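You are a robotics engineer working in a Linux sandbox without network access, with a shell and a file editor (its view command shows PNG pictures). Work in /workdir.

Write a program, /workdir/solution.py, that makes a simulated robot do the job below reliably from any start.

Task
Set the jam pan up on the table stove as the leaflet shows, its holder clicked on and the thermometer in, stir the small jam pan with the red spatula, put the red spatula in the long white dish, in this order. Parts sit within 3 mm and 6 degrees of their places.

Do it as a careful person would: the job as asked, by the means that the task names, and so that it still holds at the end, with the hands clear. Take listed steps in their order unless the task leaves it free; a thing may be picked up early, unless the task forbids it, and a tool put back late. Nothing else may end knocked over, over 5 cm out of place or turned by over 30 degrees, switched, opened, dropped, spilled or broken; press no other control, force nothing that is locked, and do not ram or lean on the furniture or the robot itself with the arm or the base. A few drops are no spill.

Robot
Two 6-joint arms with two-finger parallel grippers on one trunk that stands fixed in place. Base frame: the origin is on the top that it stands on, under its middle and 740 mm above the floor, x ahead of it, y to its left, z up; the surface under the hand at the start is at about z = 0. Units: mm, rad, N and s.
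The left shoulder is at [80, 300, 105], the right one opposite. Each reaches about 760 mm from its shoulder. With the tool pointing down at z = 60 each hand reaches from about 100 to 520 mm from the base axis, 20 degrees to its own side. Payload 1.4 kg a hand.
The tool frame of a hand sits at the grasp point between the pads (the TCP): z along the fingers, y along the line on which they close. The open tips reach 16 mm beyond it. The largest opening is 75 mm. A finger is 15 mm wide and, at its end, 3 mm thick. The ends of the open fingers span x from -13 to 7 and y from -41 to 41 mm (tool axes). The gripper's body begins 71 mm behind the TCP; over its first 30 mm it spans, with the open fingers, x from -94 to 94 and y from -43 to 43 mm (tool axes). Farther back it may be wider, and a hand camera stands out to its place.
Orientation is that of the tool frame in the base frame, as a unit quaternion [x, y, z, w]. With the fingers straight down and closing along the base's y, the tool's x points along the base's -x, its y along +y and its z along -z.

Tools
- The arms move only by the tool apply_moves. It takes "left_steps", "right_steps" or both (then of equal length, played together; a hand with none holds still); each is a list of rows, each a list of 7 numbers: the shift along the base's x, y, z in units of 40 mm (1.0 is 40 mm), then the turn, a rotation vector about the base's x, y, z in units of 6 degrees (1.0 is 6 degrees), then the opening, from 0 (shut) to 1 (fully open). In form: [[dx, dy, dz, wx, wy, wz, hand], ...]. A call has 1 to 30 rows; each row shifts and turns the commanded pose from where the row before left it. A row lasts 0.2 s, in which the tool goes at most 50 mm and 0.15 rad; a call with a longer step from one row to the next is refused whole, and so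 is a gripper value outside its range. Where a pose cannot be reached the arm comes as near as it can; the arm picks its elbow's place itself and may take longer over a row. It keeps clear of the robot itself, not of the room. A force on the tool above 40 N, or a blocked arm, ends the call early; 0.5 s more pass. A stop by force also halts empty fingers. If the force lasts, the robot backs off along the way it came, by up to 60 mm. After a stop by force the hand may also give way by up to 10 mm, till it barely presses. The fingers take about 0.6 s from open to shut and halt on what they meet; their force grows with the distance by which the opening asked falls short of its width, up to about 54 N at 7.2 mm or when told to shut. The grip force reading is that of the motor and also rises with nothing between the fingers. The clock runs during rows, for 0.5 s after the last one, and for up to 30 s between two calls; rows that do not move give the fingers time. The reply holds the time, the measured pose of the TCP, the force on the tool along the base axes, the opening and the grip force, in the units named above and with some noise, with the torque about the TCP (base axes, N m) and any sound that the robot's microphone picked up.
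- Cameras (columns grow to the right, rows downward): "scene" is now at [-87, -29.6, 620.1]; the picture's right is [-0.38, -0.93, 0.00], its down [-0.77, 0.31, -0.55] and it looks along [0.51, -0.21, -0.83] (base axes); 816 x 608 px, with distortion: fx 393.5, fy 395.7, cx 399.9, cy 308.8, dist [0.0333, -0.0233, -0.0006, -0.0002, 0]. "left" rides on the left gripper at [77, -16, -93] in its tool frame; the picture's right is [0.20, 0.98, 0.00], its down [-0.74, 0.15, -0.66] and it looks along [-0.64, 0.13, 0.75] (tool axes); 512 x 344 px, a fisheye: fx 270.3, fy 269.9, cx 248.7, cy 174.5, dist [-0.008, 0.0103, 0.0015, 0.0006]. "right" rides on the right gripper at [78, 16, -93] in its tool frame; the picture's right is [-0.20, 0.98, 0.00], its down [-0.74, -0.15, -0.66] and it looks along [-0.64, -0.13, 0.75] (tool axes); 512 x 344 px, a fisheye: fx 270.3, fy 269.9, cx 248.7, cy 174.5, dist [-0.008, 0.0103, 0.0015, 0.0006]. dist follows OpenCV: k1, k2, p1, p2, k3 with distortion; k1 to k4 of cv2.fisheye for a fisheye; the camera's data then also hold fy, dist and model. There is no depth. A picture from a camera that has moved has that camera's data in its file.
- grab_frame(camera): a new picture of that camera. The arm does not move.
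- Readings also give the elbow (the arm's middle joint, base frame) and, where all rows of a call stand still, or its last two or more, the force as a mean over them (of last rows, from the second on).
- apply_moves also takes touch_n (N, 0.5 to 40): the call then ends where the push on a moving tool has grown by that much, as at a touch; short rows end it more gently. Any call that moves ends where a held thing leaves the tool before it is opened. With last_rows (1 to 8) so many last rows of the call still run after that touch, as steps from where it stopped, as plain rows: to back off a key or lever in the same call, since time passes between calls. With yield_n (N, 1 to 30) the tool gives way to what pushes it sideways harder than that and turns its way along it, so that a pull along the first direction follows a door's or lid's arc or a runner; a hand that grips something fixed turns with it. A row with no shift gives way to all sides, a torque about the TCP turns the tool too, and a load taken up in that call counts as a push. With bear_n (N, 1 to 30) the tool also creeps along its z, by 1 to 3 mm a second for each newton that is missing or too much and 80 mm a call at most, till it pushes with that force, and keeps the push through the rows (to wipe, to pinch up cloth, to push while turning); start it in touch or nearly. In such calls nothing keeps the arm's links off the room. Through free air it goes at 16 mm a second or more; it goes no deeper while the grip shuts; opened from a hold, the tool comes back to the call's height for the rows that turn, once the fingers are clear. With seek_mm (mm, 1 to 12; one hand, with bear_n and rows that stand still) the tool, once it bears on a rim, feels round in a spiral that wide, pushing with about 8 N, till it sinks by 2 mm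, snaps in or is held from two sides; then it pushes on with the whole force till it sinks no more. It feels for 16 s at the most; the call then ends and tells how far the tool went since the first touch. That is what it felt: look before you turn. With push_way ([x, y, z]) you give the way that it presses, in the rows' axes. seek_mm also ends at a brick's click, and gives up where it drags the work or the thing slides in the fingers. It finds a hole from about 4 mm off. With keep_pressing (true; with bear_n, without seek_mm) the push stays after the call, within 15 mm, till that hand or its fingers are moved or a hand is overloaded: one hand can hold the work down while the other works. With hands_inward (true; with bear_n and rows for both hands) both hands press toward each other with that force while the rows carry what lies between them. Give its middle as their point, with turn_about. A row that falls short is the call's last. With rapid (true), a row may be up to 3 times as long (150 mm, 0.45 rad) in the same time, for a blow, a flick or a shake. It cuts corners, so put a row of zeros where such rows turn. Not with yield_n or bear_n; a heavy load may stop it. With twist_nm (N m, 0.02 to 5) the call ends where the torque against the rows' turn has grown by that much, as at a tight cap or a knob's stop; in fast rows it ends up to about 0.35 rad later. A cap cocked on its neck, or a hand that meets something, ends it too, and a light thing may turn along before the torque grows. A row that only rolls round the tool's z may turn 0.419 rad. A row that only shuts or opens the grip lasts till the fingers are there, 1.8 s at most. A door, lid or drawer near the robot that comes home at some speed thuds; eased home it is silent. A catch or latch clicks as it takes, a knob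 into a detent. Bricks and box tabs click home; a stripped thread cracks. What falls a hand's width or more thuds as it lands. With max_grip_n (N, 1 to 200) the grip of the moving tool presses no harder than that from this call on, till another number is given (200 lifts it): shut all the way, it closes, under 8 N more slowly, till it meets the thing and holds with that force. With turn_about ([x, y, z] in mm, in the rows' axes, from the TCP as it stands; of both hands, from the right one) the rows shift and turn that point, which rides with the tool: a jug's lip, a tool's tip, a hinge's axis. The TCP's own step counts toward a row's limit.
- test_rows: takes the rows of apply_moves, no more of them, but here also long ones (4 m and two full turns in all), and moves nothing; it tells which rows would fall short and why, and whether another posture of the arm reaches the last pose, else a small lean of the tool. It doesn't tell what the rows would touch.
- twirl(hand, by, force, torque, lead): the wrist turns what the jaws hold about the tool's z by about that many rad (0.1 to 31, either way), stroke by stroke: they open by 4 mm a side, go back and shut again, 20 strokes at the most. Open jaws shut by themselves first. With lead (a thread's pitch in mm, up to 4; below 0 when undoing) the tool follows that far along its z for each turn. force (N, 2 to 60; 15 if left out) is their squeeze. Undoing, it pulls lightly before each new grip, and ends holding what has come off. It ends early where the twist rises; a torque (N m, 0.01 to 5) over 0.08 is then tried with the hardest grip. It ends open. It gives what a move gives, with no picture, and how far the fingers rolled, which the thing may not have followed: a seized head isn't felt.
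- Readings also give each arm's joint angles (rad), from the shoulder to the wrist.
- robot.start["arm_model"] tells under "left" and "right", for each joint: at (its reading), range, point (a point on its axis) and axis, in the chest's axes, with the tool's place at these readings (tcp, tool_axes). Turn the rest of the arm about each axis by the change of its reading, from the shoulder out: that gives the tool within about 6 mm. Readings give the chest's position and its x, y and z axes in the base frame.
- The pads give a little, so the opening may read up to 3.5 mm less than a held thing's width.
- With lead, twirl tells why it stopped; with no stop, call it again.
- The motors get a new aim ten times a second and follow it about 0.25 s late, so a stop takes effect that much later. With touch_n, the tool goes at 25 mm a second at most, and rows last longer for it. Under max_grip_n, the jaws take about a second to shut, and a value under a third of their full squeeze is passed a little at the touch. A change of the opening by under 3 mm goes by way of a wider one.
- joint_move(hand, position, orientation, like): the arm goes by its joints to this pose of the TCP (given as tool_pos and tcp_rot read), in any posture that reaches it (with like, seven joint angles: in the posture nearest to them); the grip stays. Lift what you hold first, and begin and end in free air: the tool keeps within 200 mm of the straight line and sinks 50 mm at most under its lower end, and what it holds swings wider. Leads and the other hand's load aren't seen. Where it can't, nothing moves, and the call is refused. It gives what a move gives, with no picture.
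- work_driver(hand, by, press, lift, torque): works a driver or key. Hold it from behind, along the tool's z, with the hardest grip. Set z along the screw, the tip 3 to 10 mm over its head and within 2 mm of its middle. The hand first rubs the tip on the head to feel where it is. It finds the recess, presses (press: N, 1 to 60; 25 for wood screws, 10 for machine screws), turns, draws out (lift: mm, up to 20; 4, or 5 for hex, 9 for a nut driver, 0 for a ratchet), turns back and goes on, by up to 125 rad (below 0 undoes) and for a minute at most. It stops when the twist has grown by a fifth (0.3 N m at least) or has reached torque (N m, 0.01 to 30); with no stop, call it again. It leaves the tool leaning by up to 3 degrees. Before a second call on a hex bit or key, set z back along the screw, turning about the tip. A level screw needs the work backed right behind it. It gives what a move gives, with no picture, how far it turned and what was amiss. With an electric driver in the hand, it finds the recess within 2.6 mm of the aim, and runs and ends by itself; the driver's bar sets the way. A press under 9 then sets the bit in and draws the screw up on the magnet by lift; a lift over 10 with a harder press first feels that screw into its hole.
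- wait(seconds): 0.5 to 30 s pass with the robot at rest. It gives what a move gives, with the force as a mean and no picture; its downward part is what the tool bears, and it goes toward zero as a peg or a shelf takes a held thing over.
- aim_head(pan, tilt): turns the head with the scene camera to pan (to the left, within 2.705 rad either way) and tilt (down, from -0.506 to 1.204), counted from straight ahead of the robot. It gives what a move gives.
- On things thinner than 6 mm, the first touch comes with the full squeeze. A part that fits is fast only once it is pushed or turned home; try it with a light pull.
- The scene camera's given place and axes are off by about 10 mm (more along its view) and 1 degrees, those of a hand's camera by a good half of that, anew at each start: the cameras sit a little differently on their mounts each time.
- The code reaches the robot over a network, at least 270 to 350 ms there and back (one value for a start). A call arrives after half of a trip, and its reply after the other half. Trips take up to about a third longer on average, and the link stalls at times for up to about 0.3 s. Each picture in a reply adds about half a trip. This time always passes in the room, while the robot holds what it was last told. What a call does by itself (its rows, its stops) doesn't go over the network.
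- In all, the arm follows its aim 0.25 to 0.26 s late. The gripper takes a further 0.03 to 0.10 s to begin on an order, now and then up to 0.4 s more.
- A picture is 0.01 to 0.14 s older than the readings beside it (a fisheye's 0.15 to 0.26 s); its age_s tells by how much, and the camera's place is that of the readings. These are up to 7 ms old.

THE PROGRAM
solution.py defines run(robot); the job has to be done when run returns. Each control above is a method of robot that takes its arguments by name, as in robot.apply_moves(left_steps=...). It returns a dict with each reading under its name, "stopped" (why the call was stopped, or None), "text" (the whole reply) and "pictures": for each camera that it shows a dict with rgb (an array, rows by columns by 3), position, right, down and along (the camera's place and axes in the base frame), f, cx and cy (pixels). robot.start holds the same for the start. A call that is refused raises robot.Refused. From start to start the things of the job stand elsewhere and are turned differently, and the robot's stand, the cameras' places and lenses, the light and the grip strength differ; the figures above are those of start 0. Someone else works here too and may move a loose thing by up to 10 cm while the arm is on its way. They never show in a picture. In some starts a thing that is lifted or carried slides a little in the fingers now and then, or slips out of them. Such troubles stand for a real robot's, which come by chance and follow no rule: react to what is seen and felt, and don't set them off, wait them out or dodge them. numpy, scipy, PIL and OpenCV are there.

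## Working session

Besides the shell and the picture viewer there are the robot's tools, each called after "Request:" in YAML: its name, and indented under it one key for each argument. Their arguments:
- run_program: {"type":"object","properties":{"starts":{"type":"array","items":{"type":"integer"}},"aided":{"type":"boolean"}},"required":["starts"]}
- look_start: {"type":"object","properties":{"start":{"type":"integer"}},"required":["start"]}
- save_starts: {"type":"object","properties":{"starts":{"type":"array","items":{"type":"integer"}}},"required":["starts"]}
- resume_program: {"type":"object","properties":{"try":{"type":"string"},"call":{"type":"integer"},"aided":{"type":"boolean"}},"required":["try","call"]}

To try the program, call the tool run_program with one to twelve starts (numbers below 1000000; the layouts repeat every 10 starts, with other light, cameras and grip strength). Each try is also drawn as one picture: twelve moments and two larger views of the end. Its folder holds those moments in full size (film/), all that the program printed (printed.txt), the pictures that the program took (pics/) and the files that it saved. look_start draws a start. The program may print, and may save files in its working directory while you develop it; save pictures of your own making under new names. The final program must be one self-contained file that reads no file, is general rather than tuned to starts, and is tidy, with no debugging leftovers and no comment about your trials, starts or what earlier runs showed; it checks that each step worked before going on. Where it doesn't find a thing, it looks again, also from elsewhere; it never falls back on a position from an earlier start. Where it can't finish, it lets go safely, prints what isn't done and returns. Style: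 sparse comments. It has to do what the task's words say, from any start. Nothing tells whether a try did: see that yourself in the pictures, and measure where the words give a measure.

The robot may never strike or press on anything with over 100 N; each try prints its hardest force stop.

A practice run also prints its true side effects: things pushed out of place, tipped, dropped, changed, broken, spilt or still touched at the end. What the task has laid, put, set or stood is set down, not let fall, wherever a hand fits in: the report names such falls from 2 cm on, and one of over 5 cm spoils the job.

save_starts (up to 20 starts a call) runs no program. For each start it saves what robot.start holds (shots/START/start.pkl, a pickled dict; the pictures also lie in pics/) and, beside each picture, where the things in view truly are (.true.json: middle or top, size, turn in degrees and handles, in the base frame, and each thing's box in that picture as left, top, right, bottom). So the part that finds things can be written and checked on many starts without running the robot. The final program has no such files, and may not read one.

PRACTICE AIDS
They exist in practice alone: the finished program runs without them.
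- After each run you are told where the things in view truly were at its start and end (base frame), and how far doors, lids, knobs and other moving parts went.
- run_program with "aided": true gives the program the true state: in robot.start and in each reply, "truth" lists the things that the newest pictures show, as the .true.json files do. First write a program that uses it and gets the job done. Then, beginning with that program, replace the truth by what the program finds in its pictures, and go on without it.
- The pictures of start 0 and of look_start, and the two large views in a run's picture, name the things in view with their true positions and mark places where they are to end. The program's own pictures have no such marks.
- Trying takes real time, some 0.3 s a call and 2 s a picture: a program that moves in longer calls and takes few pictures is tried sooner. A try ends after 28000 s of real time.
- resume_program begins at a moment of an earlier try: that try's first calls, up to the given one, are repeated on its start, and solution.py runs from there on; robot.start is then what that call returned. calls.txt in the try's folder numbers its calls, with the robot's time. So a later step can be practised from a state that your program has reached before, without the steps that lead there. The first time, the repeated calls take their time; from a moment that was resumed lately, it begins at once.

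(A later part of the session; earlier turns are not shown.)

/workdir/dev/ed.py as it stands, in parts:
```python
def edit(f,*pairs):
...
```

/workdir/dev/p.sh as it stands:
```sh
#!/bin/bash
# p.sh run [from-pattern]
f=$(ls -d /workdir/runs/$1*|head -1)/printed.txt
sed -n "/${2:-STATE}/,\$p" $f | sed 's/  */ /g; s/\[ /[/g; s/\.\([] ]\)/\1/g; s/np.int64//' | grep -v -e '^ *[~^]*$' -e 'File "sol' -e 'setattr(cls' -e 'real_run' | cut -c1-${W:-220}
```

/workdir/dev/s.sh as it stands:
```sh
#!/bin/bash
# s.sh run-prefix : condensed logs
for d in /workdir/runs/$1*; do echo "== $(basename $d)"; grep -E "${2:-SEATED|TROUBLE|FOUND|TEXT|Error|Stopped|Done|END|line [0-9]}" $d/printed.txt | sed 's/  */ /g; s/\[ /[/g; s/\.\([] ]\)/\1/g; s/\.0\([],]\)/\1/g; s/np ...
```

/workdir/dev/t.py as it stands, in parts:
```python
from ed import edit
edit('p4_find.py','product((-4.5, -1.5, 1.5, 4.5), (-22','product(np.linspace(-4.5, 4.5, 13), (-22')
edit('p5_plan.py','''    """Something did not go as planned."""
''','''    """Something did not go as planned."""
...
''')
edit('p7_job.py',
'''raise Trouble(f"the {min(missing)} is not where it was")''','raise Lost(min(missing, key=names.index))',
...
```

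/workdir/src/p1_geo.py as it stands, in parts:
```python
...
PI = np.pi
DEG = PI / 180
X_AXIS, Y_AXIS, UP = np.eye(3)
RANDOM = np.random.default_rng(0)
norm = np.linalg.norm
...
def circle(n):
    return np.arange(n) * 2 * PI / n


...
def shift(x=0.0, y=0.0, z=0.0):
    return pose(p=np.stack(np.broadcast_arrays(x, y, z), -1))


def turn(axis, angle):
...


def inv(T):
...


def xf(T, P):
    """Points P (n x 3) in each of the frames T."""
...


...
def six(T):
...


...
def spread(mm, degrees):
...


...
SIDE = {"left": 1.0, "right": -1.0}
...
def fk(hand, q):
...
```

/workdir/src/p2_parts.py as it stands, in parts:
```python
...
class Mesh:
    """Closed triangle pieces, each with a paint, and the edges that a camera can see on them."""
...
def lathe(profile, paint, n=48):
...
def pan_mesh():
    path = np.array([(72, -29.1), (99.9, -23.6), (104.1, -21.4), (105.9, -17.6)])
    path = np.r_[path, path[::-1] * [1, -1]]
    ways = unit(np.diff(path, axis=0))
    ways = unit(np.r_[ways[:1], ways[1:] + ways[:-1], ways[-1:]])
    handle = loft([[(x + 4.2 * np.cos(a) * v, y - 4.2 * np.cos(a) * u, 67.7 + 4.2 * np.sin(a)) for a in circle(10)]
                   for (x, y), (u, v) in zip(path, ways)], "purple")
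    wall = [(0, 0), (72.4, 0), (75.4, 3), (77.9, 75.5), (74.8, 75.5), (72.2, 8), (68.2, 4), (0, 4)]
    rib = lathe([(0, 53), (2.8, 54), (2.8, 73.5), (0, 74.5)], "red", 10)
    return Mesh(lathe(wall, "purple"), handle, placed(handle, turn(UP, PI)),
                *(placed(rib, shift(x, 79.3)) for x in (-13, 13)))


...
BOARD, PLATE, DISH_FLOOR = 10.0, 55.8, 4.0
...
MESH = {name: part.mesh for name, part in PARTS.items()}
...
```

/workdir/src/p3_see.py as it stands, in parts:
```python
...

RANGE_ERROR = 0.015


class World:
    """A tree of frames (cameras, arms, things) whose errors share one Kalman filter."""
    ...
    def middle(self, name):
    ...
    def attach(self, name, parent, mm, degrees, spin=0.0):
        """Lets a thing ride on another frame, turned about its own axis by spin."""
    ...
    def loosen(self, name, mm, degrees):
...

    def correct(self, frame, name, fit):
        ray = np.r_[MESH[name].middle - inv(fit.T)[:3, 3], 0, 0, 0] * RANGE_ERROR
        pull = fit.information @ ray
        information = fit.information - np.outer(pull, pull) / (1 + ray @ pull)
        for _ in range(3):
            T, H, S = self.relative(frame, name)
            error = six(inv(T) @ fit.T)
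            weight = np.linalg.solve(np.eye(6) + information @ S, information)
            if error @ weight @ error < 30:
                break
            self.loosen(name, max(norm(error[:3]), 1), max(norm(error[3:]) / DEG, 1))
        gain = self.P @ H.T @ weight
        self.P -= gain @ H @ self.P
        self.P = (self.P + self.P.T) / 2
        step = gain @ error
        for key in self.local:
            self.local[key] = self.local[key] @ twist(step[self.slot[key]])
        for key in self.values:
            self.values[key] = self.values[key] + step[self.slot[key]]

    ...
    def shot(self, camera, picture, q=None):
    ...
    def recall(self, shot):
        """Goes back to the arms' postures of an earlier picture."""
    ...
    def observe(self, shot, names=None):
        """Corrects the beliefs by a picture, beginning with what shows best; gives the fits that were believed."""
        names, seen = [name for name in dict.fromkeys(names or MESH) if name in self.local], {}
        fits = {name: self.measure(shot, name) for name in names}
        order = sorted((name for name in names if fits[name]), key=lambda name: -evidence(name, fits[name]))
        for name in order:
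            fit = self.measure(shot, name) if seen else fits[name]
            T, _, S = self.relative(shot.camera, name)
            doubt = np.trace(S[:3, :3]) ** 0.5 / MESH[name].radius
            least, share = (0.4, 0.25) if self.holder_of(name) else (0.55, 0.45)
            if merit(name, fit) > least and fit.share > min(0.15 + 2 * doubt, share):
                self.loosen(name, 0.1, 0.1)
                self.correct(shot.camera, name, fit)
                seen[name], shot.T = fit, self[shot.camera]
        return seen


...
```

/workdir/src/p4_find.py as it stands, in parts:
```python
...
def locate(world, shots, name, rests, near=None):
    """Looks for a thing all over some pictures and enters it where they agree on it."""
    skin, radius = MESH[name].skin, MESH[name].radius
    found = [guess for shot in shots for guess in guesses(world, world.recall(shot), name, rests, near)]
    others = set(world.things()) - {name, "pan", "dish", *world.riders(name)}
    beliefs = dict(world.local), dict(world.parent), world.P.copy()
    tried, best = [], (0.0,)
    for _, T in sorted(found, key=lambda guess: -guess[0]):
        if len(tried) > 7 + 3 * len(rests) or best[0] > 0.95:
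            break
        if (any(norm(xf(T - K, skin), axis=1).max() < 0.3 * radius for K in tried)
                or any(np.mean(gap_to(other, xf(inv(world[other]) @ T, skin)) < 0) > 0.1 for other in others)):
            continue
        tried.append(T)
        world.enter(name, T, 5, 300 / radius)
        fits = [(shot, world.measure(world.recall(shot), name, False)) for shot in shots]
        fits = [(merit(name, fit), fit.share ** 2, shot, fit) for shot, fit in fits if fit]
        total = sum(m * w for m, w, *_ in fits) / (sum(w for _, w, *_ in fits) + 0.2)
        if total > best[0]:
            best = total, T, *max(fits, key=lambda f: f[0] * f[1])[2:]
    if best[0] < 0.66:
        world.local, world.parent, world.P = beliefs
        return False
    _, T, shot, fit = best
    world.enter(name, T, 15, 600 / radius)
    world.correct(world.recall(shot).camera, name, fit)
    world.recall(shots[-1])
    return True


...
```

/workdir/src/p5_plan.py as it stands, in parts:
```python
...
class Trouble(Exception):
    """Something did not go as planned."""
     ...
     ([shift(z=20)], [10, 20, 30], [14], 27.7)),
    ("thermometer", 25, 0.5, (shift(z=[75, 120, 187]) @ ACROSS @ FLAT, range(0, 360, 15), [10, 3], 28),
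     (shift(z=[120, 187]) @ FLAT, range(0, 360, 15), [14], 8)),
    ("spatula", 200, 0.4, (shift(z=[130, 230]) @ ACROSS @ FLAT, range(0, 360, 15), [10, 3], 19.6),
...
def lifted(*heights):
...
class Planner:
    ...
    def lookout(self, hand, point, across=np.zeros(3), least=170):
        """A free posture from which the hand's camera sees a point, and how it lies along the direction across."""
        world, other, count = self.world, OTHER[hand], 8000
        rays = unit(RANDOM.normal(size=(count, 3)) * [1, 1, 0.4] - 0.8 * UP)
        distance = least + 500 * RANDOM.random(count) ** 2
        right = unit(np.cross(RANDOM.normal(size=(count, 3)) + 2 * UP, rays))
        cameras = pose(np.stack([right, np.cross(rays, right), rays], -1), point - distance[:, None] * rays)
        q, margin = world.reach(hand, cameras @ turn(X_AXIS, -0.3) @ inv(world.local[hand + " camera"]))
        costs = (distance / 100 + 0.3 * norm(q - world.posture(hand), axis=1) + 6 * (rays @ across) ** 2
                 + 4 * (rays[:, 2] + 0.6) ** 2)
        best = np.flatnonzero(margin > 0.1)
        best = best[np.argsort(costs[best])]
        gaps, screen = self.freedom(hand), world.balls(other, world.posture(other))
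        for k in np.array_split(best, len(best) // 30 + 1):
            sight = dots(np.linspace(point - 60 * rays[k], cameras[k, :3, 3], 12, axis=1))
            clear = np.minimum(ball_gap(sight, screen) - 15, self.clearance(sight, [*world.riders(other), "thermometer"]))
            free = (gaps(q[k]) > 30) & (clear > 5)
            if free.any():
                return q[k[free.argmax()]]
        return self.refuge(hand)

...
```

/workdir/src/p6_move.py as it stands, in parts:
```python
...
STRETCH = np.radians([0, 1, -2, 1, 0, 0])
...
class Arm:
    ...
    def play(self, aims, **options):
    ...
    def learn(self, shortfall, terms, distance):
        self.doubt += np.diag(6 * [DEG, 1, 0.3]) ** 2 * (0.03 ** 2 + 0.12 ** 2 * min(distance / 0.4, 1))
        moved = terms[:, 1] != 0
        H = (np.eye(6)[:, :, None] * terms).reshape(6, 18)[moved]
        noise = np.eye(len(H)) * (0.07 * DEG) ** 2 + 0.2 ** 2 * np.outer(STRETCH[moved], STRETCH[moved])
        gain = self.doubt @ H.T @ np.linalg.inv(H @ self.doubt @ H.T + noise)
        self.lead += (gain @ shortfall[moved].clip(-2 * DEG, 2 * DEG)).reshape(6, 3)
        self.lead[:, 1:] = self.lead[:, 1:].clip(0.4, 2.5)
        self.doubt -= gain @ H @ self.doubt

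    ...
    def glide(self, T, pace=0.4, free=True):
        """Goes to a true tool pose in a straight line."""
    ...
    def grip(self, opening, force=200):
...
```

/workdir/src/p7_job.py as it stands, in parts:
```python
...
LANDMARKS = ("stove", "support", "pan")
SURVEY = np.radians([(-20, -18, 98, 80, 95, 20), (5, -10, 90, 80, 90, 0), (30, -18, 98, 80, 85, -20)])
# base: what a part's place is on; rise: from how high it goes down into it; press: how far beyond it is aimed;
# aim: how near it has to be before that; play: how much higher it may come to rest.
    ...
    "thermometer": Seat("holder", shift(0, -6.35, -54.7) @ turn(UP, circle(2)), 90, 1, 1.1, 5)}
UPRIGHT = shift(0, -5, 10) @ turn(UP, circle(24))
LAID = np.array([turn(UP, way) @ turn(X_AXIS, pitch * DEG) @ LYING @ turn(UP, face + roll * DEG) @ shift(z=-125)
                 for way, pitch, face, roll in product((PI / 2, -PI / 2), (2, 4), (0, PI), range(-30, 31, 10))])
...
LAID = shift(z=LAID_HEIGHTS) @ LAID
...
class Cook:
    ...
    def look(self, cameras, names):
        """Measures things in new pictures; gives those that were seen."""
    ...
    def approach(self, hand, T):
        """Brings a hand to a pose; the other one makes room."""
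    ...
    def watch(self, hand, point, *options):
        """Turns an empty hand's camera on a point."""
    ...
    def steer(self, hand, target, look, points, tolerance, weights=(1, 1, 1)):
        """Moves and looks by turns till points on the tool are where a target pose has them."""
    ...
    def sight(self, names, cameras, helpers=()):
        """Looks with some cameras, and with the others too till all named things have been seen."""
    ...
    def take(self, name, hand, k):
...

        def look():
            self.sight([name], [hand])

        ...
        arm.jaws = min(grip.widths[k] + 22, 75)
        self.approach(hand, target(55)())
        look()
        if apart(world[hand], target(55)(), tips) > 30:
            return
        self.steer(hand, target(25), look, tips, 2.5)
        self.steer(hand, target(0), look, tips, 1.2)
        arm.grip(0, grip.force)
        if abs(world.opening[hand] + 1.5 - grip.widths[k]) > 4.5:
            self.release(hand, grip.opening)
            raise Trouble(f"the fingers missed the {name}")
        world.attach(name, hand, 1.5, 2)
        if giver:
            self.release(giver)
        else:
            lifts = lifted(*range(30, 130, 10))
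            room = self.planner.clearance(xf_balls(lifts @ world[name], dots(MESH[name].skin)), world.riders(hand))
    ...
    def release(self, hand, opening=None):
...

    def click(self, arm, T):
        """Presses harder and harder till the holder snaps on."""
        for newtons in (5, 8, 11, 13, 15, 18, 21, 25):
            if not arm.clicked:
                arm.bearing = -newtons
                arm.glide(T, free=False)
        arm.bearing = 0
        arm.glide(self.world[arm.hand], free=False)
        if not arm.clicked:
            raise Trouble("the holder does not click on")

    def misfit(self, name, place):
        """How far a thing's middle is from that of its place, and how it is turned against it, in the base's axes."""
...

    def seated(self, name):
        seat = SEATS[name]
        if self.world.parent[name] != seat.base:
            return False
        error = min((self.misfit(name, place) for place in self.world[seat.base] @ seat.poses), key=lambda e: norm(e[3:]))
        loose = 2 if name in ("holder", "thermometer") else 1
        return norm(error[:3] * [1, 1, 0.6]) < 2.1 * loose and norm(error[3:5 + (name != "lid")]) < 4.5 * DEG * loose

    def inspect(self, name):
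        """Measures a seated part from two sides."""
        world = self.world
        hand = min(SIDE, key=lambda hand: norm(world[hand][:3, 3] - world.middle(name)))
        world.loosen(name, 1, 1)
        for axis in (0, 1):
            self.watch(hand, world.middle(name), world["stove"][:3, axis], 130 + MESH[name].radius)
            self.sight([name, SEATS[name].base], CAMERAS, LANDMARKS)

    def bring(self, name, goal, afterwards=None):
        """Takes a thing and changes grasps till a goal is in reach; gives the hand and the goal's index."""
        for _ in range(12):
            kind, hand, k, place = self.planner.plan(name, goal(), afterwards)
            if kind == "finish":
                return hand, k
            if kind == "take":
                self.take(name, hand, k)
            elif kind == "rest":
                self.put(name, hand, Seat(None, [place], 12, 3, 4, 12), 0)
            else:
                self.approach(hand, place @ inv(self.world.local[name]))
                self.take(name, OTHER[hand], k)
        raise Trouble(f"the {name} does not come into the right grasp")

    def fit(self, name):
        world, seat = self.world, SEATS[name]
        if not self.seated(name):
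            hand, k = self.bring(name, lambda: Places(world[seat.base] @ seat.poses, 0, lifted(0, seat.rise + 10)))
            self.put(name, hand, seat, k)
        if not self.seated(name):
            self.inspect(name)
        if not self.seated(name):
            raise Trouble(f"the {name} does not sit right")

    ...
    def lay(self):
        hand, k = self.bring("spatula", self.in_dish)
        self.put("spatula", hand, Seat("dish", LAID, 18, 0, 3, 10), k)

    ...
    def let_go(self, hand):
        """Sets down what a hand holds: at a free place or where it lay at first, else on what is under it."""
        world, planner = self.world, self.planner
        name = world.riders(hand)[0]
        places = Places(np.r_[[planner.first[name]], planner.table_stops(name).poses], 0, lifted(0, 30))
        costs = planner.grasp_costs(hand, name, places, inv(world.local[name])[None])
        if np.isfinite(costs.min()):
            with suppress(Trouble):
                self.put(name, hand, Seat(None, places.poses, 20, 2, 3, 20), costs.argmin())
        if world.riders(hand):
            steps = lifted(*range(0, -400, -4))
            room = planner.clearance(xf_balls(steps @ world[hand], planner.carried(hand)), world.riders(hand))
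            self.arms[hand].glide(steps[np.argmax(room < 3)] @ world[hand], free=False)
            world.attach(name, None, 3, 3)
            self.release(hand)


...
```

View /workdir/tmp/a.png

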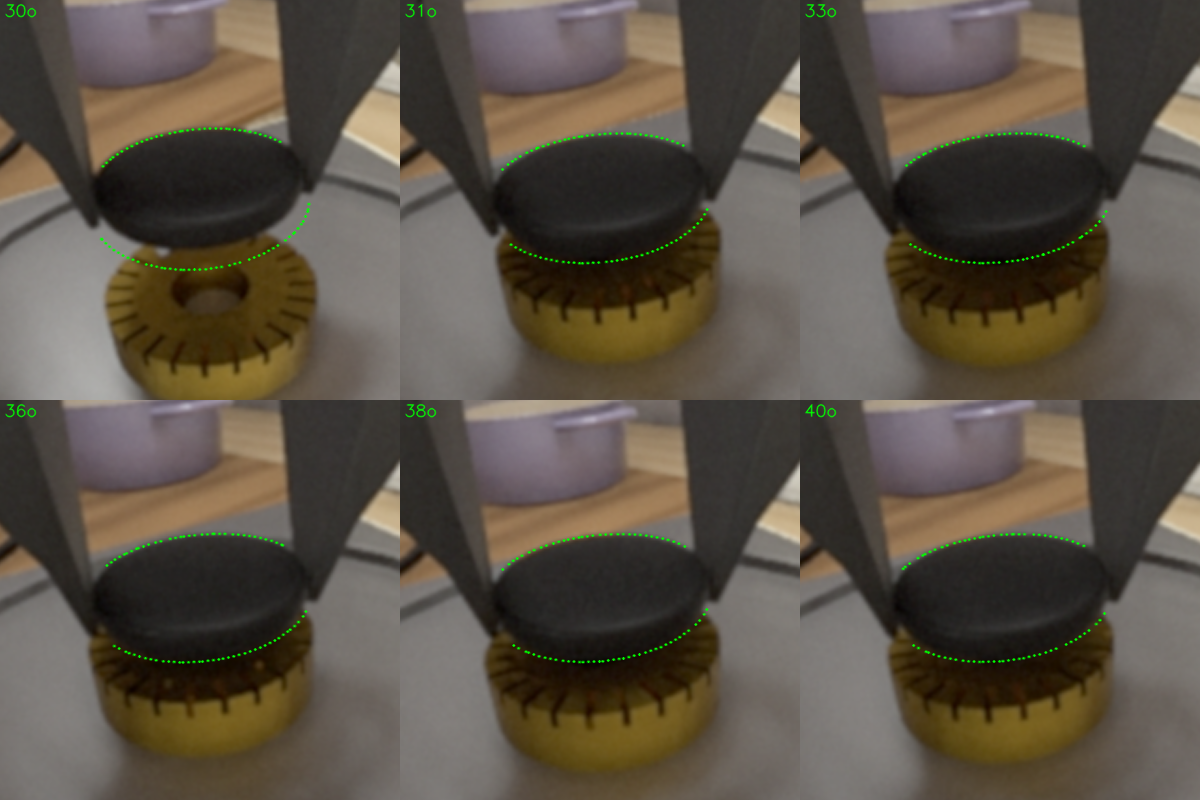

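```bash
cd /workdir/dev; cat > e.py <<'E'
from ed import edit
edit('p2_parts.py',
('    wall = [(0, 0), (72.4','    rib = '),
'''    wall = [(0, 0), (70, 0), (73, 0.8), (75.2, 3), (76, 6), (77.4, 73.5), (75, 73.5), (73, 10), (66, 4), (0, 4)]
    bead = [(76.2 + 1.5 * np.cos(a), 73.5 + 1.5 * np.sin(a)) for a in circle(8)]
''',
'Mesh(lathe(wall, "purple"), handle','Mesh(lathe(wall, "purple"), lathe(bead, "purple"), handle','67.7 + 4.2','67.3 + 4.2')
edit('p3_see.py',
('    def correct(self, frame','        for _ in range(3):'),
'''    def believe(self, shot, name, fit):
        """Takes in a fit, allowing for its bias along and across the line of sight."""
        ray, bias = MESH[name].middle - inv(fit.T)[:3, 3], spread(0, 0.15)
        bias[:3, :3] = 0.013 ** 2 * np.outer(ray, ray) + 0.0008 ** 2 * (ray @ ray) * np.eye(3)
        self.correct(shot.camera, name, fit.T, np.linalg.solve(np.eye(6) + fit.information @ bias, fit.information))

    def correct(self, frame, name, measured, information):
''',
'six(inv(T) @ fit.T)','six(inv(T) @ measured)',
'RANGE_ERROR = 0.015\n\n\n','',
'self.correct(shot.camera, name, fit)\n','self.believe(shot, name, fit)\n')
edit('p4_find.py','world.correct(world.recall(shot).camera, name, fit)','world.believe(world.recall(shot), name, fit)')
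edit('p5_plan.py','range(0, 360, 15), [14], 8)','range(0, 360, 15), [14], 9.5)','[10, 3], 28)','[10, 3], 28.7)',
'turn(X_AXIS, -0.3)','turn(X_AXIS, -0.22)',
'sees a point, and how it lies along the direction across.','sees a point, looking square to the direction across.')
edit('p6_move.py',
'''        noise = np.eye(len(H)) * (0.07 * DEG) ** 2 + 0.2 ** 2 * np.outer(STRETCH[moved], STRETCH[moved])
''','''        q = self.world.q[self.hand]
        waver = STRETCH[moved] * 0.4 / max(norm((fk(self.hand, q + STRETCH) - fk(self.hand, q))[:3, 3]), 1.5)
        noise = np.eye(len(H)) * (0.07 * DEG) ** 2 + np.outer(waver, waver)
''')
edit('p7_job.py',
('# base: what a part','UPRIGHT ='),
'''# base: what a place is on; heights: the stages in which a thing goes down into it, the last one beyond it;
# aim: how near it has to be before that; play: how far aside and how much higher it may come to rest.
Seat = namedtuple("Seat", "base poses heights aim play")
SEATS = {
    "crown": Seat("stove", lifted(PLATE), (21, -2), 0.9, (3, 4)),
    "lid": Seat("crown", shift(z=10.2) @ turn(UP, circle(24)), (11, -1.5), 0.9, (2.6, 4.5)),
    "support": Seat("stove", shift(z=PLATE) @ turn(UP, circle(4) + PI / 4), (8, -2), 0.9, (1.5, 3.5)),
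    "pan": Seat("stove", lifted(PLATE + 35.7), (10, -3), 0.9, (1.2, 3.5)),
    "holder": Seat("pan", shift(0, 69.5) @ lifted(58.7), (20, 7, -2), 0.8, (4, 7)),
    "thermometer": Seat("holder", shift(0, -6.35, -54.7) @ turn(UP, circle(2)), (90, 68, -1), 1.1, (5, 5))}
''',
'abs(world.opening[hand] + 1.5 - grip.widths[k]) > 4.5','abs(world.opening[hand] + 0.5 - grip.widths[k]) > 4.5 or world.opening[hand] < 1.5',
('        def look():\n            if base == "dish"','    def click('),
'''        def look(wanted=()):
            if base == "dish":
                self.sight([base], [hand])
            else:
                world.loosen(name, 0.2, 0.2)
                self.sight([*wanted, base or name], SIDE if watched else [hand], [name, *LANDMARKS] if base else [])

        def target(height):
            return shift(*offset, height) @ world[base] @ place @ inv(world.local[name])

        offset, rise = np.zeros(2), seat.heights[0]
        self.approach(hand, target(rise + 15))
        world.loosen(name, 1, 1)
        if watched:
            spot, distance = (xf(world[base], MESH[base].middle)[0] + 25 * UP, 150 + 0.8 * MESH[base].radius)
            self.watch(other, spot, world[base][:3, 0], distance)
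            look([name])
            self.watch(other, spot, world[base][:3, 1], distance)
        look([name])
        for attempt in range(5):
            self.steer(hand, partial(target, rise), look, xf(world.local[name], foot), seat.aim, (1, 1, 0.4))
            arm.clicked = False
            for height in seat.heights[1:]:
                arm.glide(target(height), 0.25, False)
                world.loosen(name, 0.5, 0.5)
                look()
                error = self.misfit(name, world[base] @ place)
                blocked = error[2] > (height + 4.5 if height > 0 else seat.play[1])
                if blocked:
                    break
            if not blocked and norm(error[:2]) < seat.play[0] * (1 + 0.2 * attempt):
                break
            offset = RANDOM.normal(0, 0.8, 2) if blocked else offset - 0.4 * error[:2].clip(-2, 2)
            arm.glide(shift(z=rise - error[2]) @ world[hand], 0.3, False)
        else:
            raise Trouble(f"the {name} does not go down into its place")
        if base == "pan":
            self.click(arm, target(seat.heights[-1]))
        world.attach(name, base, 0.7, 1)
        self.release(hand)
        look([name])

''',
('    def seated(','    def bring('),
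'''    def seated(self, name):
        """Whether a part is in its place; one that lies flat there is known to have the place's height."""
        world, seat = self.world, SEATS[name]
        if world.parent[name] != seat.base:
            return False
        place = min(seat.poses, key=lambda place: norm(place - world.local[name]))
        error = self.misfit(name, world[seat.base] @ place)
        if seat.base in ("pan", "holder"):
            return norm(error[:3]) < 4 and norm(error[3:]) < 6 * DEG
        if abs(error[2]) > 3.5 or norm(error[3:5]) * MESH[name].radius > 3:
            return False
        world.correct(seat.base, name, place, np.diag([0, 0, 5, 1e5, 1e5, 0]))
        error = self.misfit(name, world[seat.base] @ place)
        return norm(error[:2]) < (1.8 if name == "pan" else 2.5) and (name == "lid" or abs(error[5]) < 4 * DEG)

    def inspect(self, name):
        """Measures a seated part from two sides."""
        world, base = self.world, SEATS[name].base
        spot = world.middle(name) if name in ("holder", "thermometer") else world.middle("stove") + 30 * UP
        world.loosen(name, 1, 1)
        for axis in world["stove"][:3, :2].T:
            distances = {hand: norm(spot - [60, 300 * SIDE[hand], 105]) for hand in SIDE}
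            hand = min(SIDE, key=distances.get)
            self.watch(hand, spot, axis, 120 + 1.4 * MESH[name].radius)
            self.sight([name, base], [hand], LANDMARKS)

''',
'Seat(None, [place], 12, 3, 4, 12)','Seat(None, [place], (12, -3), 4, (10, 12))',
'seat.rise + 10','seat.heights[0] + 10',
'Seat("dish", LAID, 18, 0, 3, 10)','Seat("dish", LAID, (18, 0), 3, (8, 10))',
'Seat(None, places.poses, 20, 2, 3, 20)','Seat(None, places.poses, (20, -2), 3, (20, 20))')
E
python e.py; cd ..; python dev/mk.py
```

```text
1905 lines
```

Request:
run_program:
  starts: [2,3,5,6,7,8]
  aided: true

```text
start 2: the program ran to its end; ended at 545 s after 368 calls; force stops 0; side effects: none; picture: runs/017_start2/film.png
truly, at the start (base frame, mm): table stove middle [310.0, -268.0, 36.0], turned 170.0 degrees; brass burner crown middle [361.0, -506.0, 18.0], turned -19.0 degrees; small burner lid middle [456.0, -505.0, 20.0], turned -179.0 degrees; pan support middle [229.0, 80.0, 32.0], turned -77.0 degrees; small jam pan middle [455.0, 82.0, 48.0], turned -92.0 degrees; sugar thermometer middle [371.0, -686.0, 28.0], turned -89.0 degrees; thermometer holder middle [253.0, -508.0, 40.0], turned -89.0 degrees; red spatula middle [363.0, -601.0, 28.0], turned -89.0 degrees; stove dish top [595.0, -630.0, 4.0], turned -90.0 degrees; blue t-shirt middle [354.0, 310.0, 32.0], its own corners (two of the hem, then the upper outer ends) [[350.0, 389.0, 1.0], [358.0, 317.0, 1.0], [256.0, 261.0, 1.0], [431.0, 365.0, 1.0]], the middle of its top edge [332.0, 226.0, 5.0], 20% lying open; green jar cloth middle [628.0, 315.0, 15.0], its own corners [[594.0, 358.0, 3.0], [609.0, 224.0, 35.0], [683.0, 219.0, 10.0], [699.0, 363.0, 1.0]], 39% lying open; pan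 board middle [363.0, 59.0, 5.0], turned -92.0 degrees; table stove leaflet middle [670.0, -255.0, 133.0], turned -90.0 degrees; tool board middle [372.0, -586.0, 20.0], turned -89.0 degrees; long white dish middle [595.0, -630.0, 8.0], turned -90.0 degrees
truly, at the end (base frame, mm): table stove middle [310.0, -268.0, 36.0], turned 170.0 degrees; brass burner crown middle [309.0, -274.0, 64.0], turned 170.0 degrees; pan support middle [311.0, -274.0, 78.0], turned -100.0 degrees; small jam pan middle [312.0, -277.0, 130.0], turned 173.0 degrees; sugar thermometer middle [371.0, -686.0, 28.0], turned -89.0 degrees; thermometer holder middle [358.0, -507.0, 26.0], turned 149.0 degrees; red spatula middle [363.0, -601.0, 28.0], turned -89.0 degrees; stove dish top [595.0, -630.0, 4.0], turned -90.0 degrees; tool board middle [372.0, -586.0, 20.0], turned -89.0 degrees; pan board middle [363.0, 59.0, 5.0], turned -92.0 degrees; long white dish middle [595.0, -630.0, 8.0], turned -90.0 degrees; checked tea towel middle [330.0, -828.0, 26.0], its own corners [[342.0, -760.0, 1.0], [235.0, -794.0, 1.0], [270.0, -888.0, 1.0], [355.0, -780.0, 38.0]], 21% lying open; table stove leaflet middle [670.0, -255.0, 133.0], turned -90.0 degrees; blue t-shirt middle [354.0, 310.0, 32.0], its own corners (two of the hem, then the upper outer ends) [[350.0, 389.0, 1.0], [358.0, 317.0, 1.0], [256.0, 261.0, 1.0], [431.0, 365.0, 1.0]], the middle of its top edge [332.0, 226.0, 5.0], 20% lying open

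start 3: the program ran to its end; ended at 459 s after 249 calls; force stops 0; side effects: none; picture: runs/017_start3/film.png
truly, at the start (base frame, mm): table stove middle [254.0, 44.0, 36.0], turned 174.0 degrees; brass burner crown middle [355.0, -200.0, 18.0], turned -20.0 degrees; small burner lid middle [450.0, -201.0, 20.0], turned 180.0 degrees; pan support middle [300.0, 322.0, 32.0], turned -91.0 degrees; small jam pan middle [476.0, 386.0, 48.0], turned -91.0 degrees; sugar thermometer middle [362.0, -380.0, 28.0], turned -90.0 degrees; thermometer holder middle [247.0, -200.0, 40.0], turned -90.0 degrees; red spatula middle [354.0, -295.0, 28.0], turned -90.0 degrees; stove dish top [595.0, -330.0, 4.0], turned -90.0 degrees; tool board middle [364.0, -280.0, 20.0], turned -90.0 degrees; pan board middle [385.0, 363.0, 5.0], turned -91.0 degrees; long white dish middle [595.0, -330.0, 8.0], turned -90.0 degrees; checked tea towel middle [330.0, -528.0, 26.0], its own corners [[342.0, -460.0, 1.0], [235.0, -494.0, 1.0], [270.0, -588.0, 1.0], [355.0, -480.0, 38.0]], 21% lying open; blue t-shirt middle [354.0, 610.0, 32.0], its own corners (two of the hem, then the upper outer ends) [[350.0, 689.0, 1.0], [358.0, 617.0, 1.0], [256.0, 561.0, 1.0], [431.0, 665.0, 1.0]], the middle of its top edge [332.0, 526.0, 5.0], 20% lying open; table stove leaflet middle [670.0, 45.0, 133.0], turned -90.0 degrees; green jar cloth middle [628.0, 615.0, 15.0], its own corners [[594.0, 658.0, 3.0], [609.0, 524.0, 35.0], [683.0, 519.0, 10.0], [699.0, 663.0, 1.0]], 39% lying open
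truly, at the end (base frame, mm): table stove middle [254.0, 44.0, 36.0], turned 174.0 degrees; brass burner crown middle [253.0, 38.0, 64.0], turned 174.0 degrees; pan support middle [255.0, 40.0, 78.0], turned -96.0 degrees; small jam pan middle [254.0, 35.0, 130.0], turned 174.0 degrees; sugar thermometer middle [248.0, -23.0, 199.0], turned -7.0 degrees; thermometer holder middle [248.0, -30.0, 167.0], turned 174.0 degrees; red spatula middle [596.0, -330.0, 9.0], turned 1.0 degrees; stove dish top [595.0, -330.0, 4.0], turned -90.0 degrees; tool board middle [365.0, -280.0, 20.0], turned -90.0 degrees; checked tea towel middle [330.0, -528.0, 26.0], its own corners [[342.0, -460.0, 1.0], [235.0, -494.0, 1.0], [270.0, -588.0, 1.0], [355.0, -480.0, 38.0]], 21% lying open; long white dish middle [595.0, -330.0, 8.0], turned -90.0 degrees; pan board middle [385.0, 363.0, 5.0], turned -91.0 degrees

start 5: the program ran to its end; ended at 694 s after 433 calls; force stops 0; side effects: none; picture: runs/017_start5/film.png
truly, at the start (base frame, mm): table stove middle [274.0, 56.0, 36.0], turned 92.0 degrees; brass burner crown middle [346.0, -202.0, 18.0], turned -18.0 degrees; small burner lid middle [441.0, -198.0, 20.0], turned -178.0 degrees; pan support middle [301.0, 314.0, 32.0], turned -92.0 degrees; small jam pan middle [478.0, 377.0, 48.0], turned -92.0 degrees; sugar thermometer middle [360.0, -381.0, 28.0], turned -88.0 degrees; thermometer holder middle [238.0, -206.0, 40.0], turned -88.0 degrees; red spatula middle [349.0, -297.0, 28.0], turned -88.0 degrees; stove dish top [595.0, -330.0, 4.0], turned -90.0 degrees; tool board middle [359.0, -281.0, 20.0], turned -88.0 degrees; pan board middle [386.0, 354.0, 5.0], turned -92.0 degrees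; long white dish middle [595.0, -330.0, 8.0], turned -90.0 degrees; checked tea towel middle [330.0, -528.0, 26.0], its own corners [[342.0, -460.0, 1.0], [235.0, -494.0, 1.0], [270.0, -588.0, 1.0], [355.0, -480.0, 38.0]], 21% lying open; blue t-shirt middle [354.0, 610.0, 32.0], its own corners (two of the hem, then the upper outer ends) [[350.0, 689.0, 1.0], [358.0, 617.0, 1.0], [256.0, 561.0, 1.0], [431.0, 665.0, 1.0]], the middle of its top edge [332.0, 526.0, 5.0], 20% lying open; table stove leaflet middle [670.0, 45.0, 133.0], turned -90.0 degrees; green jar cloth middle [628.0, 615.0, 15.0], its own corners [[594.0, 658.0, 3.0], [609.0, 524.0, 35.0], [683.0, 519.0, 10.0], [699.0, 663.0, 1.0]], 39% lying open
truly, at the end (base frame, mm): table stove middle [274.0, 56.0, 36.0], turned 92.0 degrees; brass burner crown middle [269.0, 57.0, 64.0], turned 92.0 degrees; small burner lid middle [270.0, 57.0, 74.0], turned -115.0 degrees; pan support middle [270.0, 56.0, 78.0], turned -88.0 degrees; small jam pan middle [265.0, 57.0, 130.0], turned 91.0 degrees; sugar thermometer middle [360.0, -381.0, 28.0], turned -88.0 degrees; thermometer holder middle [342.0, -200.0, 26.0], turned 64.0 degrees; red spatula middle [350.0, -297.0, 29.0], turned -88.0 degrees; stove dish top [595.0, -330.0, 4.0], turned -90.0 degrees; tool board middle [359.0, -281.0, 20.0], turned -88.0 degrees; long white dish middle [595.0, -330.0, 8.0], turned -90.0 degrees; checked tea towel middle [330.0, -528.0, 26.0], its own corners [[342.0, -460.0, 1.0], [235.0, -494.0, 1.0], [270.0, -588.0, 1.0], [355.0, -480.0, 38.0]], 21% lying open; gift board middle [455.0, 230.0, 765.0], turned 0.0 degrees; pan board middle [386.0, 354.0, 5.0], turned -92.0 degrees; table stove leaflet middle [670.0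, 45.0, 133.0], turned -90.0 degrees

start 6: the program ran to its end; ended at 656 s after 366 calls; force stops 0; side effects: none; picture: runs/017_start6/film.png
truly, at the start (base frame, mm): table stove middle [385.0, -279.0, 36.0], turned -81.0 degrees; brass burner crown middle [357.0, -496.0, 18.0], turned -22.0 degrees; small burner lid middle [452.0, -499.0, 20.0], turned 178.0 degrees; pan support middle [249.0, 91.0, 32.0], turned 14.0 degrees; small jam pan middle [481.0, 85.0, 48.0], turned -90.0 degrees; sugar thermometer middle [358.0, -676.0, 28.0], turned -92.0 degrees; thermometer holder middle [249.0, -493.0, 40.0], turned -92.0 degrees; red spatula middle [354.0, -591.0, 28.0], turned -92.0 degrees; stove dish top [595.0, -630.0, 4.0], turned -90.0 degrees; blue t-shirt middle [353.0, 310.0, 32.0], its own corners (two of the hem, then the upper outer ends) [[350.0, 389.0, 1.0], [358.0, 317.0, 1.0], [256.0, 261.0, 1.0], [431.0, 365.0, 1.0]], the middle of its top edge [332.0, 226.0, 5.0], 20% lying open; tool board middle [364.0, -576.0, 20.0], turned -92.0 degrees; green jar cloth middle [628.0, 315.0, 15.0], its own corners [[594.0, 358.0, 3.0], [609.0, 224.0, 35.0], [683.0, 219.0, 10.0], [699.0, 363.0, 1.0]], 39% lying open; pan board middle [390.0, 60.0, 5.0], turned -90.0 degrees; checked tea towel middle [330.0, -828.0, 26.0], its own corners [[342.0, -760.0, 1.0], [235.0, -794.0, 1.0], [270.0, -888.0, 1.0], [355.0, -780.0, 38.0]], 21% lying open
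truly, at the end (base frame, mm): table stove middle [385.0, -279.0, 36.0], turned -81.0 degrees; pan support middle [393.0, -278.0, 78.0], turned -81.0 degrees; small jam pan middle [396.0, -277.0, 130.0], turned -83.0 degrees; sugar thermometer middle [455.0, -271.0, 199.0], turned -80.0 degrees; thermometer holder middle [460.0, -269.0, 167.0], turned -82.0 degrees; red spatula middle [595.0, -632.0, 9.0], turned -3.0 degrees; stove dish top [595.0, -630.0, 4.0], turned -90.0 degrees; blue t-shirt middle [354.0, 310.0, 32.0], its own corners (two of the hem, then the upper outer ends) [[350.0, 389.0, 1.0], [358.0, 317.0, 1.0], [256.0, 261.0, 1.0], [431.0, 365.0, 1.0]], the middle of its top edge [332.0, 226.0, 5.0], 20% lying open; pan board middle [390.0, 60.0, 5.0], turned -90.0 degrees; tool board middle [364.0, -576.0, 20.0], turned -92.0 degrees; table stove leaflet middle [670.0, -255.0, 133.0], turned -90.0 degrees

start 7: the program ran to its end; ended at 895 s after 591 calls; force stops 0; side effects: none; picture: runs/017_start7/film.png
truly, at the start (base frame, mm): table stove middle [408.0, -271.0, 36.0], turned 99.0 degrees; brass burner crown middle [350.0, -506.0, 18.0], turned -25.0 degrees; small burner lid middle [445.0, -515.0, 20.0], turned 175.0 degrees; pan support middle [219.0, 59.0, 32.0], turned -104.0 degrees; small jam pan middle [489.0, 52.0, 48.0], turned 176.0 degrees; sugar thermometer middle [341.0, -686.0, 28.0], turned -95.0 degrees; thermometer holder middle [243.0, -496.0, 40.0], turned -95.0 degrees; red spatula middle [342.0, -601.0, 28.0], turned -95.0 degrees; stove dish top [595.0, -630.0, 4.0], turned -90.0 degrees; blue t-shirt middle [354.0, 310.0, 32.0], its own corners (two of the hem, then the upper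 outer ends) [[350.0, 389.0, 1.0], [358.0, 317.0, 1.0], [256.0, 261.0, 1.0], [431.0, 365.0, 1.0]], the middle of its top edge [332.0, 226.0, 5.0], 20% lying open; tool board middle [353.0, -587.0, 20.0], turned -95.0 degrees; green jar cloth middle [628.0, 315.0, 15.0], its own corners [[594.0, 358.0, 3.0], [609.0, 224.0, 35.0], [683.0, 219.0, 10.0], [699.0, 363.0, 1.0]], 39% lying open; pan board middle [368.0, 58.0, 5.0], turned -92.0 degrees; checked tea towel middle [330.0, -828.0, 26.0], its own corners [[342.0, -760.0, 1.0], [235.0, -794.0, 1.0], [270.0, -888.0, 1.0], [355.0, -780.0, 38.0]], 21% lying open
truly, at the end (base frame, mm): table stove middle [408.0, -271.0, 36.0], turned 99.0 degrees; pan support middle [402.0, -271.0, 78.0], turned -171.0 degrees; small jam pan middle [400.0, -272.0, 130.0], turned 100.0 degrees; sugar thermometer middle [342.0, -281.0, 199.0], turned -80.0 degrees; thermometer holder middle [336.0, -283.0, 167.0], turned 100.0 degrees; red spatula middle [342.0, -601.0, 28.0], turned -95.0 degrees; tool board middle [353.0, -587.0, 20.0], turned -95.0 degrees; table stove leaflet middle [670.0, -255.0, 133.0], turned -90.0 degrees; pan board middle [368.0, 58.0, 5.0], turned -92.0 degrees

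start 8: the program ran to its end; ended at 594 s after 316 calls; force stops 0; side effects: none; picture: runs/017_start8/film.png
truly, at the start (base frame, mm): table stove middle [305.0, -264.0, 36.0], turned 15.0 degrees; brass burner crown middle [365.0, -495.0, 18.0], turned -20.0 degrees; small burner lid middle [460.0, -495.0, 20.0], turned 180.0 degrees; pan support middle [244.0, 44.0, 32.0], turned -110.0 degrees; small jam pan middle [454.0, 80.0, 48.0], turned -91.0 degrees; sugar thermometer middle [373.0, -675.0, 28.0], turned -90.0 degrees; thermometer holder middle [257.0, -495.0, 40.0], turned -90.0 degrees; red spatula middle [365.0, -590.0, 28.0], turned -90.0 degrees; stove dish top [595.0, -630.0, 4.0], turned -90.0 degrees; blue t-shirt middle [354.0, 310.0, 32.0], its own corners (two of the hem, then the upper outer ends) [[350.0, 389.0, 1.0], [358.0, 317.0, 1.0], [256.0, 261.0, 1.0], [431.0, 365.0, 1.0]], the middle of its top edge [332.0, 226.0, 5.0], 20% lying open; tool board middle [375.0, -575.0, 20.0], turned -90.0 degrees; green jar cloth middle [628.0, 315.0, 15.0], its own corners [[594.0, 358.0, 3.0], [609.0, 224.0, 35.0], [683.0, 219.0, 10.0], [699.0, 363.0, 1.0]], 39% lying open; pan board middle [363.0, 57.0, 5.0], turned -91.0 degrees; checked tea towel middle [330.0, -828.0, 26.0], its own corners [[342.0, -760.0, 1.0], [235.0, -794.0, 1.0], [270.0, -888.0, 1.0], [355.0, -780.0, 38.0]], 21% lying open
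truly, at the end (base frame, mm): table stove middle [305.0, -264.0, 36.0], turned 15.0 degrees; pan support middle [303.0, -258.0, 78.0], turned -165.0 degrees; small jam pan middle [303.0, -256.0, 130.0], turned 15.0 degrees; sugar thermometer middle [287.0, -200.0, 199.0], turned 15.0 degrees; thermometer holder middle [286.0, -194.0, 167.0], turned 15.0 degrees; red spatula middle [601.0, -632.0, 9.0], turned -1.0 degrees; stove dish top [595.0, -630.0, 4.0], turned -90.0 degrees; blue t-shirt middle [354.0, 310.0, 32.0], its own corners (two of the hem, then the upper outer ends) [[350.0, 389.0, 1.0], [358.0, 317.0, 1.0], [256.0, 261.0, 1.0], [431.0, 365.0, 1.0]], the middle of its top edge [332.0, 226.0, 5.0], 20% lying open; pan board middle [363.0, 57.0, 5.0], turned -91.0 degrees; tool board middle [375.0, -575.0, 20.0], turned -90.0 degrees; table stove leaflet middle [667.0, -240.0, 133.0], turned -92.0 degrees; long white dish middle [595.0, -630.0, 8.0], turned -90.0 degrees
```

```bash
cd /workdir; dev/s.sh 017 | grep -v -e snap -e 'crown True' -e 'lid True' -e 'holder True' -e 'thermometer True'| sed 's/ tilt 0 z.*//; s/TROUBLE the/!/; s/Not done.*//'
```

```text
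== 017_start2
79 support True [-0.3 1.9 -0.1] [-0 0 -0.5] TRUE [-2 -0.3] yaw 90
79 support True [-0.2 1.9 -0.1] [-0 0 -0.5] TRUE [-2 -0.3] yaw 90
122 pan True [-1.3 0.7 0.7] [-0.1 0.1 0.9] TRUE [-3.5 0 ] yaw 2
122 pan True [-1.5 0.8 0.4] [-0.1 0 0.9] TRUE [-3.5 0 ] yaw 2
186 ! holder does not go down into its place
229 ! holder does not click on
265 ! holder does not go down into its place
298 ! holder does not go down into its place
326 ! holder does not go down into its place
Stopped because the holder does not go down into its place 
368 END cpu 91
== 017_start3
87 support True [-0.1 -1.5 -0.1] [-0 -0 -0.1] TRUE [-1.4 -2.1] yaw 89
87 support True [-0.1 -1.5 -0 ] [-0 -0 -0.1] TRUE [-1.4 -2.1] yaw 89
114 pan True [-0.2 0.5 0.3] [0 -0 0.3] TRUE [-0.9 0.5] yaw 0
114 pan True [-0.2 0.4 0.2] [0 -0 0.3] TRUE [-0.9 0.5] yaw 0
175 pan True [0.3 0.4 -0.1] [0.1 -0 0 ] TRUE [-0.9 0.5] yaw 0
175 pan True [0.3 0.4 -0.1] [0 -0 0] TRUE [-0.9 0.5] yaw 0
Done: the stove is set up, the jam is stirred and the spatula lies in the dish.
249 END cpu 97
== 017_start5
98 support True [-0.3 -0.9 -0 ] [-0 -0.1 -0 ] TRUE [0.1 -2 ] yaw -180
98 support True [-0.3 -0.9 -0 ] [-0 -0 -0] TRUE [0.1 -2 ] yaw -180
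155 pan True [0.6 0.4 0.8] [-0 -0.2 -0 ] TRUE [1.3 0.5] yaw 0
155 pan True [0.7 0.4 0.5] [-0 -0.1 -0 ] TRUE [1.3 0.5] yaw 0
224 ! holder does not go down into its place
267 ! holder does not go down into its place
302 ! holder does not go down into its place
342 ! holder does not go down into its place
380 ! holder does not go down into its place
Stopped because the holder does not go down into its place 
433 END cpu 108
== 017_start6
97 support True [-0.7 1.1 -0.2] [0.1 0 -0 ] TRUE [0.3 2.1] yaw 0
97 support True [-0.8 1 -0.1] [0.1 0 -0 ] TRUE [0.3 2.1] yaw 0
131 pan False [1.5 1 0.6] [0.1 0 1 ] TRUE [-0.1 3.7] yaw 1
135 pan True [0.8 1 0.4] [-0 -0 0.9] TRUE [-0.1 3.7] yaw 1
167 pan False [1 1.9 0.3] [-0.1 -0 1.3] TRUE [-0.1 3.7] yaw 1
195 pan True [0.1 0.3 0.1] [0 -0.1 -0.2] TRUE [-0.3 2.7] yaw -2
195 pan True [0.1 0.3 0.1] [0 -0 -0.2] TRUE [-0.3 2.7] yaw -2
321 TEXT None the left forearm leant on something, up to 19 N
322 TEXT None the left forearm leant on something, up to 18 N
323 TEXT None the left forearm leant on something, up to 19 N
325 TEXT None the left forearm leant on something, up to 20 N
326 TEXT None the left forearm leant on something, up to 26 N
327 TEXT None the left forearm leant on something, up to 28 N
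329 TEXT None the left forearm leant on something, up to 25 N
330 TEXT None the left forearm leant on something, up to 23 N
331 TEXT None the left forearm leant on something, up to 24 N
333 TEXT None the left forearm leant on something, up to 23 N
334 TEXT None the left forearm leant on something, up to 23 N
Done: the stove is set up, the jam is stirred and the spatula lies in the dish.
366 END cpu 111
== 017_start7
85 support True [1.1 -1.4 0 ] [-0 -0.1 0.2] TRUE [0.9 -0.1] yaw 90
85 support True [1.1 -1.4 0 ] [-0 -0 0.2] TRUE [0.9 -0.1] yaw 90
119 pan True [0.2 -0.2 0.4] [-0 -0.1 0 ] TRUE [3.5 1.1] yaw 0
119 pan True [0 -0.2 0.3] [-0 -0.1 0 ] TRUE [3.5 1.1] yaw 0
170 pan False [1.7 1 0.3] [0 0 0.4] TRUE [2.6 1.2] yaw 0
199 pan True [0.6 -0.6 0.3] [-0.1 0 0.6] TRUE [0.3 -0.4] yaw 0
199 pan True [0.5 -0.6 0.2] [-0 0 0.6] TRUE [0.3 -0.4] yaw 0
286 ! thermometer does not go down into its place
351 ! thermometer does not go down into its place
410 ! thermometer does not go down into its place
464 ! thermometer does not go down into its place
537 ! thermometer does not go down into its place
Stopped because the thermometer does not go down into its place 
591 END cpu 140
== 017_start8
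84 support True [-0.9 0.6 -0.1] [0 0 -0.2] TRUE [-1.3 0.6] yaw -180
84 support True [-0.9 0.6 -0 ] [0 0 -0.2] TRUE [-1.3 0.6] yaw -180
138 pan True [0.1 0.7 0.3] [0 -0 -0.3] TRUE [0.7 1.7] yaw 0
138 pan True [0.1 0.7 0.2] [0 -0 -0.3] TRUE [0.7 1.7] yaw 0
169 pan False [0.2 -2.6 0.4] [0.1 0 -0.5] TRUE [0.3 -3.4] yaw 0
195 pan True [-0.9 -0.9 0.6] [0 -0 0.5] TRUE [0.1 -0.3] yaw 0
195 pan True [-1 -1 0.4] [0 -0 0.5] TRUE [0.1 -0.3] yaw 0
Done: the stove is set up, the jam is stirred and the spatula lies in the dish.
316 END cpu 98
```

```bash
cd /workdir; grep -B3 -A1 -m1 leant runs/017_start6/printed.txt | sed 's/  */ /g' | cut -c1-120; for s in 2 5; do dev/p.sh 017_start$s 'STATE holder' | sed -n '/finish/,/TROUBLE/p' | grep -A4 -e steer | grep -v -e '^--' | cut -d' ' -f3- | sed 's/ stove.*//; s/ op .*//' | head -11; done; dev/p.sh 017_start7 'STATE thermo' | sed -n '/finish/,/TROUBLE/p' | grep -A6 -e steer | grep -v -e '^--' | cut -d' ' -f3- | sed 's/ stove.*//; s/ op .*//' | head -14
```

```text
319 571 see#127 left spatu 0.49/0.56 d1.6
319 571 steer 3 calls [ 1.2 2. -0.5 0.1 -0.1 -0.3]
320 574 go l 4 [226. 93. 278.] off [ 1.2 -0. -1.5] F [-0. 2. -2.] op 41.5
321 576 TEXT None the left forearm leant on something, up to 19 N
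321 576 go l 5 [229. 94. 275.] off [ 4.7 1.1 -3.6] F [ 2. 5. -3.] op 41.5
steer 2 calls [-0.3 -0.7 -0.7 -0.2 -0.1 -0.3]
go r 3 [302 -335 186] off [-0.4 0.8 6.6] F [2 2 7]
see#68 right pan 1.11/0.56 d0.4 holde 0.77/0.88 d0.0
go r 2 [302 -335 192] off [-0.2 0 -0.1] F [-3 1 -3]
go r 5 [302 -336 193] off [0.4 0.4 0.3] F [-2 1 -2]
steer 2 calls [0 -0.8 0.1 0 0.1 0 ]
go r 3 [300 -337 187] off [-1.1 -0.3 7.7] F [1 1 8]
see#70 right pan 1.10/0.59 d0.2 holde 0.82/0.87 d0.0
go r 1 [300 -337 192] off [0 -0 -0.6] F [-3 0 -4]
go r 5 [303 -334 193] off [-1 1.6 -0 ] F [-2 -1 -3]
steer 5 calls [-0.9 0.4 -0.3 0.1 -0.1 -0.1]
steer 8 calls [0 -0.2 -0.1 -0.1 0.1 -0.3]
go r 3 [189 52 186] off [-0.4 0 8.5] F [1 2 5]
see#78 right pan 0.91/0.66 d0.3 holde 0.61/0.97 d0.1
go r 1 [189 52 191] off [0 0.3 0.8] F [-2 -4 -4]
go r 5 [187 53 191] off [-1.7 1.2 0.1] F [-2 -4 -3]
steer 4 calls [-0.7 -0.5 -0.1 0.1 -0.1 0 ]
go r 3 [188 51 186] off [-0.6 -0.9 8.2] F [2 2 5]
see#80 right pan 0.89/0.66 d0.4 holde 0.64/0.95 d0.1
go r 1 [187 50 190] off [-0.4 -0.6 -0.9] F [-2 -3 -4]
go r 5 [191 50 190] off [1 -0.6 -0.2] F [-3 -4 -4]
steer 4 calls [0.2 0.1 -0.5 0 -0.2 0.1]
steer 3 calls [0.8 -0.1 -0.1 0.1 -0.2 -0.2]
go l 5 [345 -283 298] off [-0.8 0.7 16.5] F [3 -7 3]
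see#102 left holde -- therm 0.99/0.43 d0.1
see#103 right holde 0.99/0.81 d0.2 therm 0.61/0.54 d0.9
go l 1 [345 -283 300] off [-0.2 0.3 -2.5] F [-2 2 -3]
go l 5 [347 -283 299] off [1.4 1.2 -3.5] F [-4 7 -4]
go l 5 [345 -287 298] off [-0.5 -2.8 -4.4] F [-4 7 -3]
steer 6 calls [2.9 0.5 0.1 0.2 -0 -0.2]
go l 5 [345 -285 299] off [-1.3 -0.6 18.3] F [4 -5 3]
see#106 left holde -- therm 0.97/0.43 d0.1
see#107 right holde 0.95/0.82 d0.1 therm 0.65/0.52 d0.9
go l 1 [345 -285 302] off [0.1 -0.3 -1.3] F [-3 3 -3]
go l 3 [344 -284 301] off [-1.2 -0.6 -2.4] F [-5 8 -3]
go l 5 [345 -284 303] off [-0.6 -0.4 -0.2] F [-5 6 -4]
```

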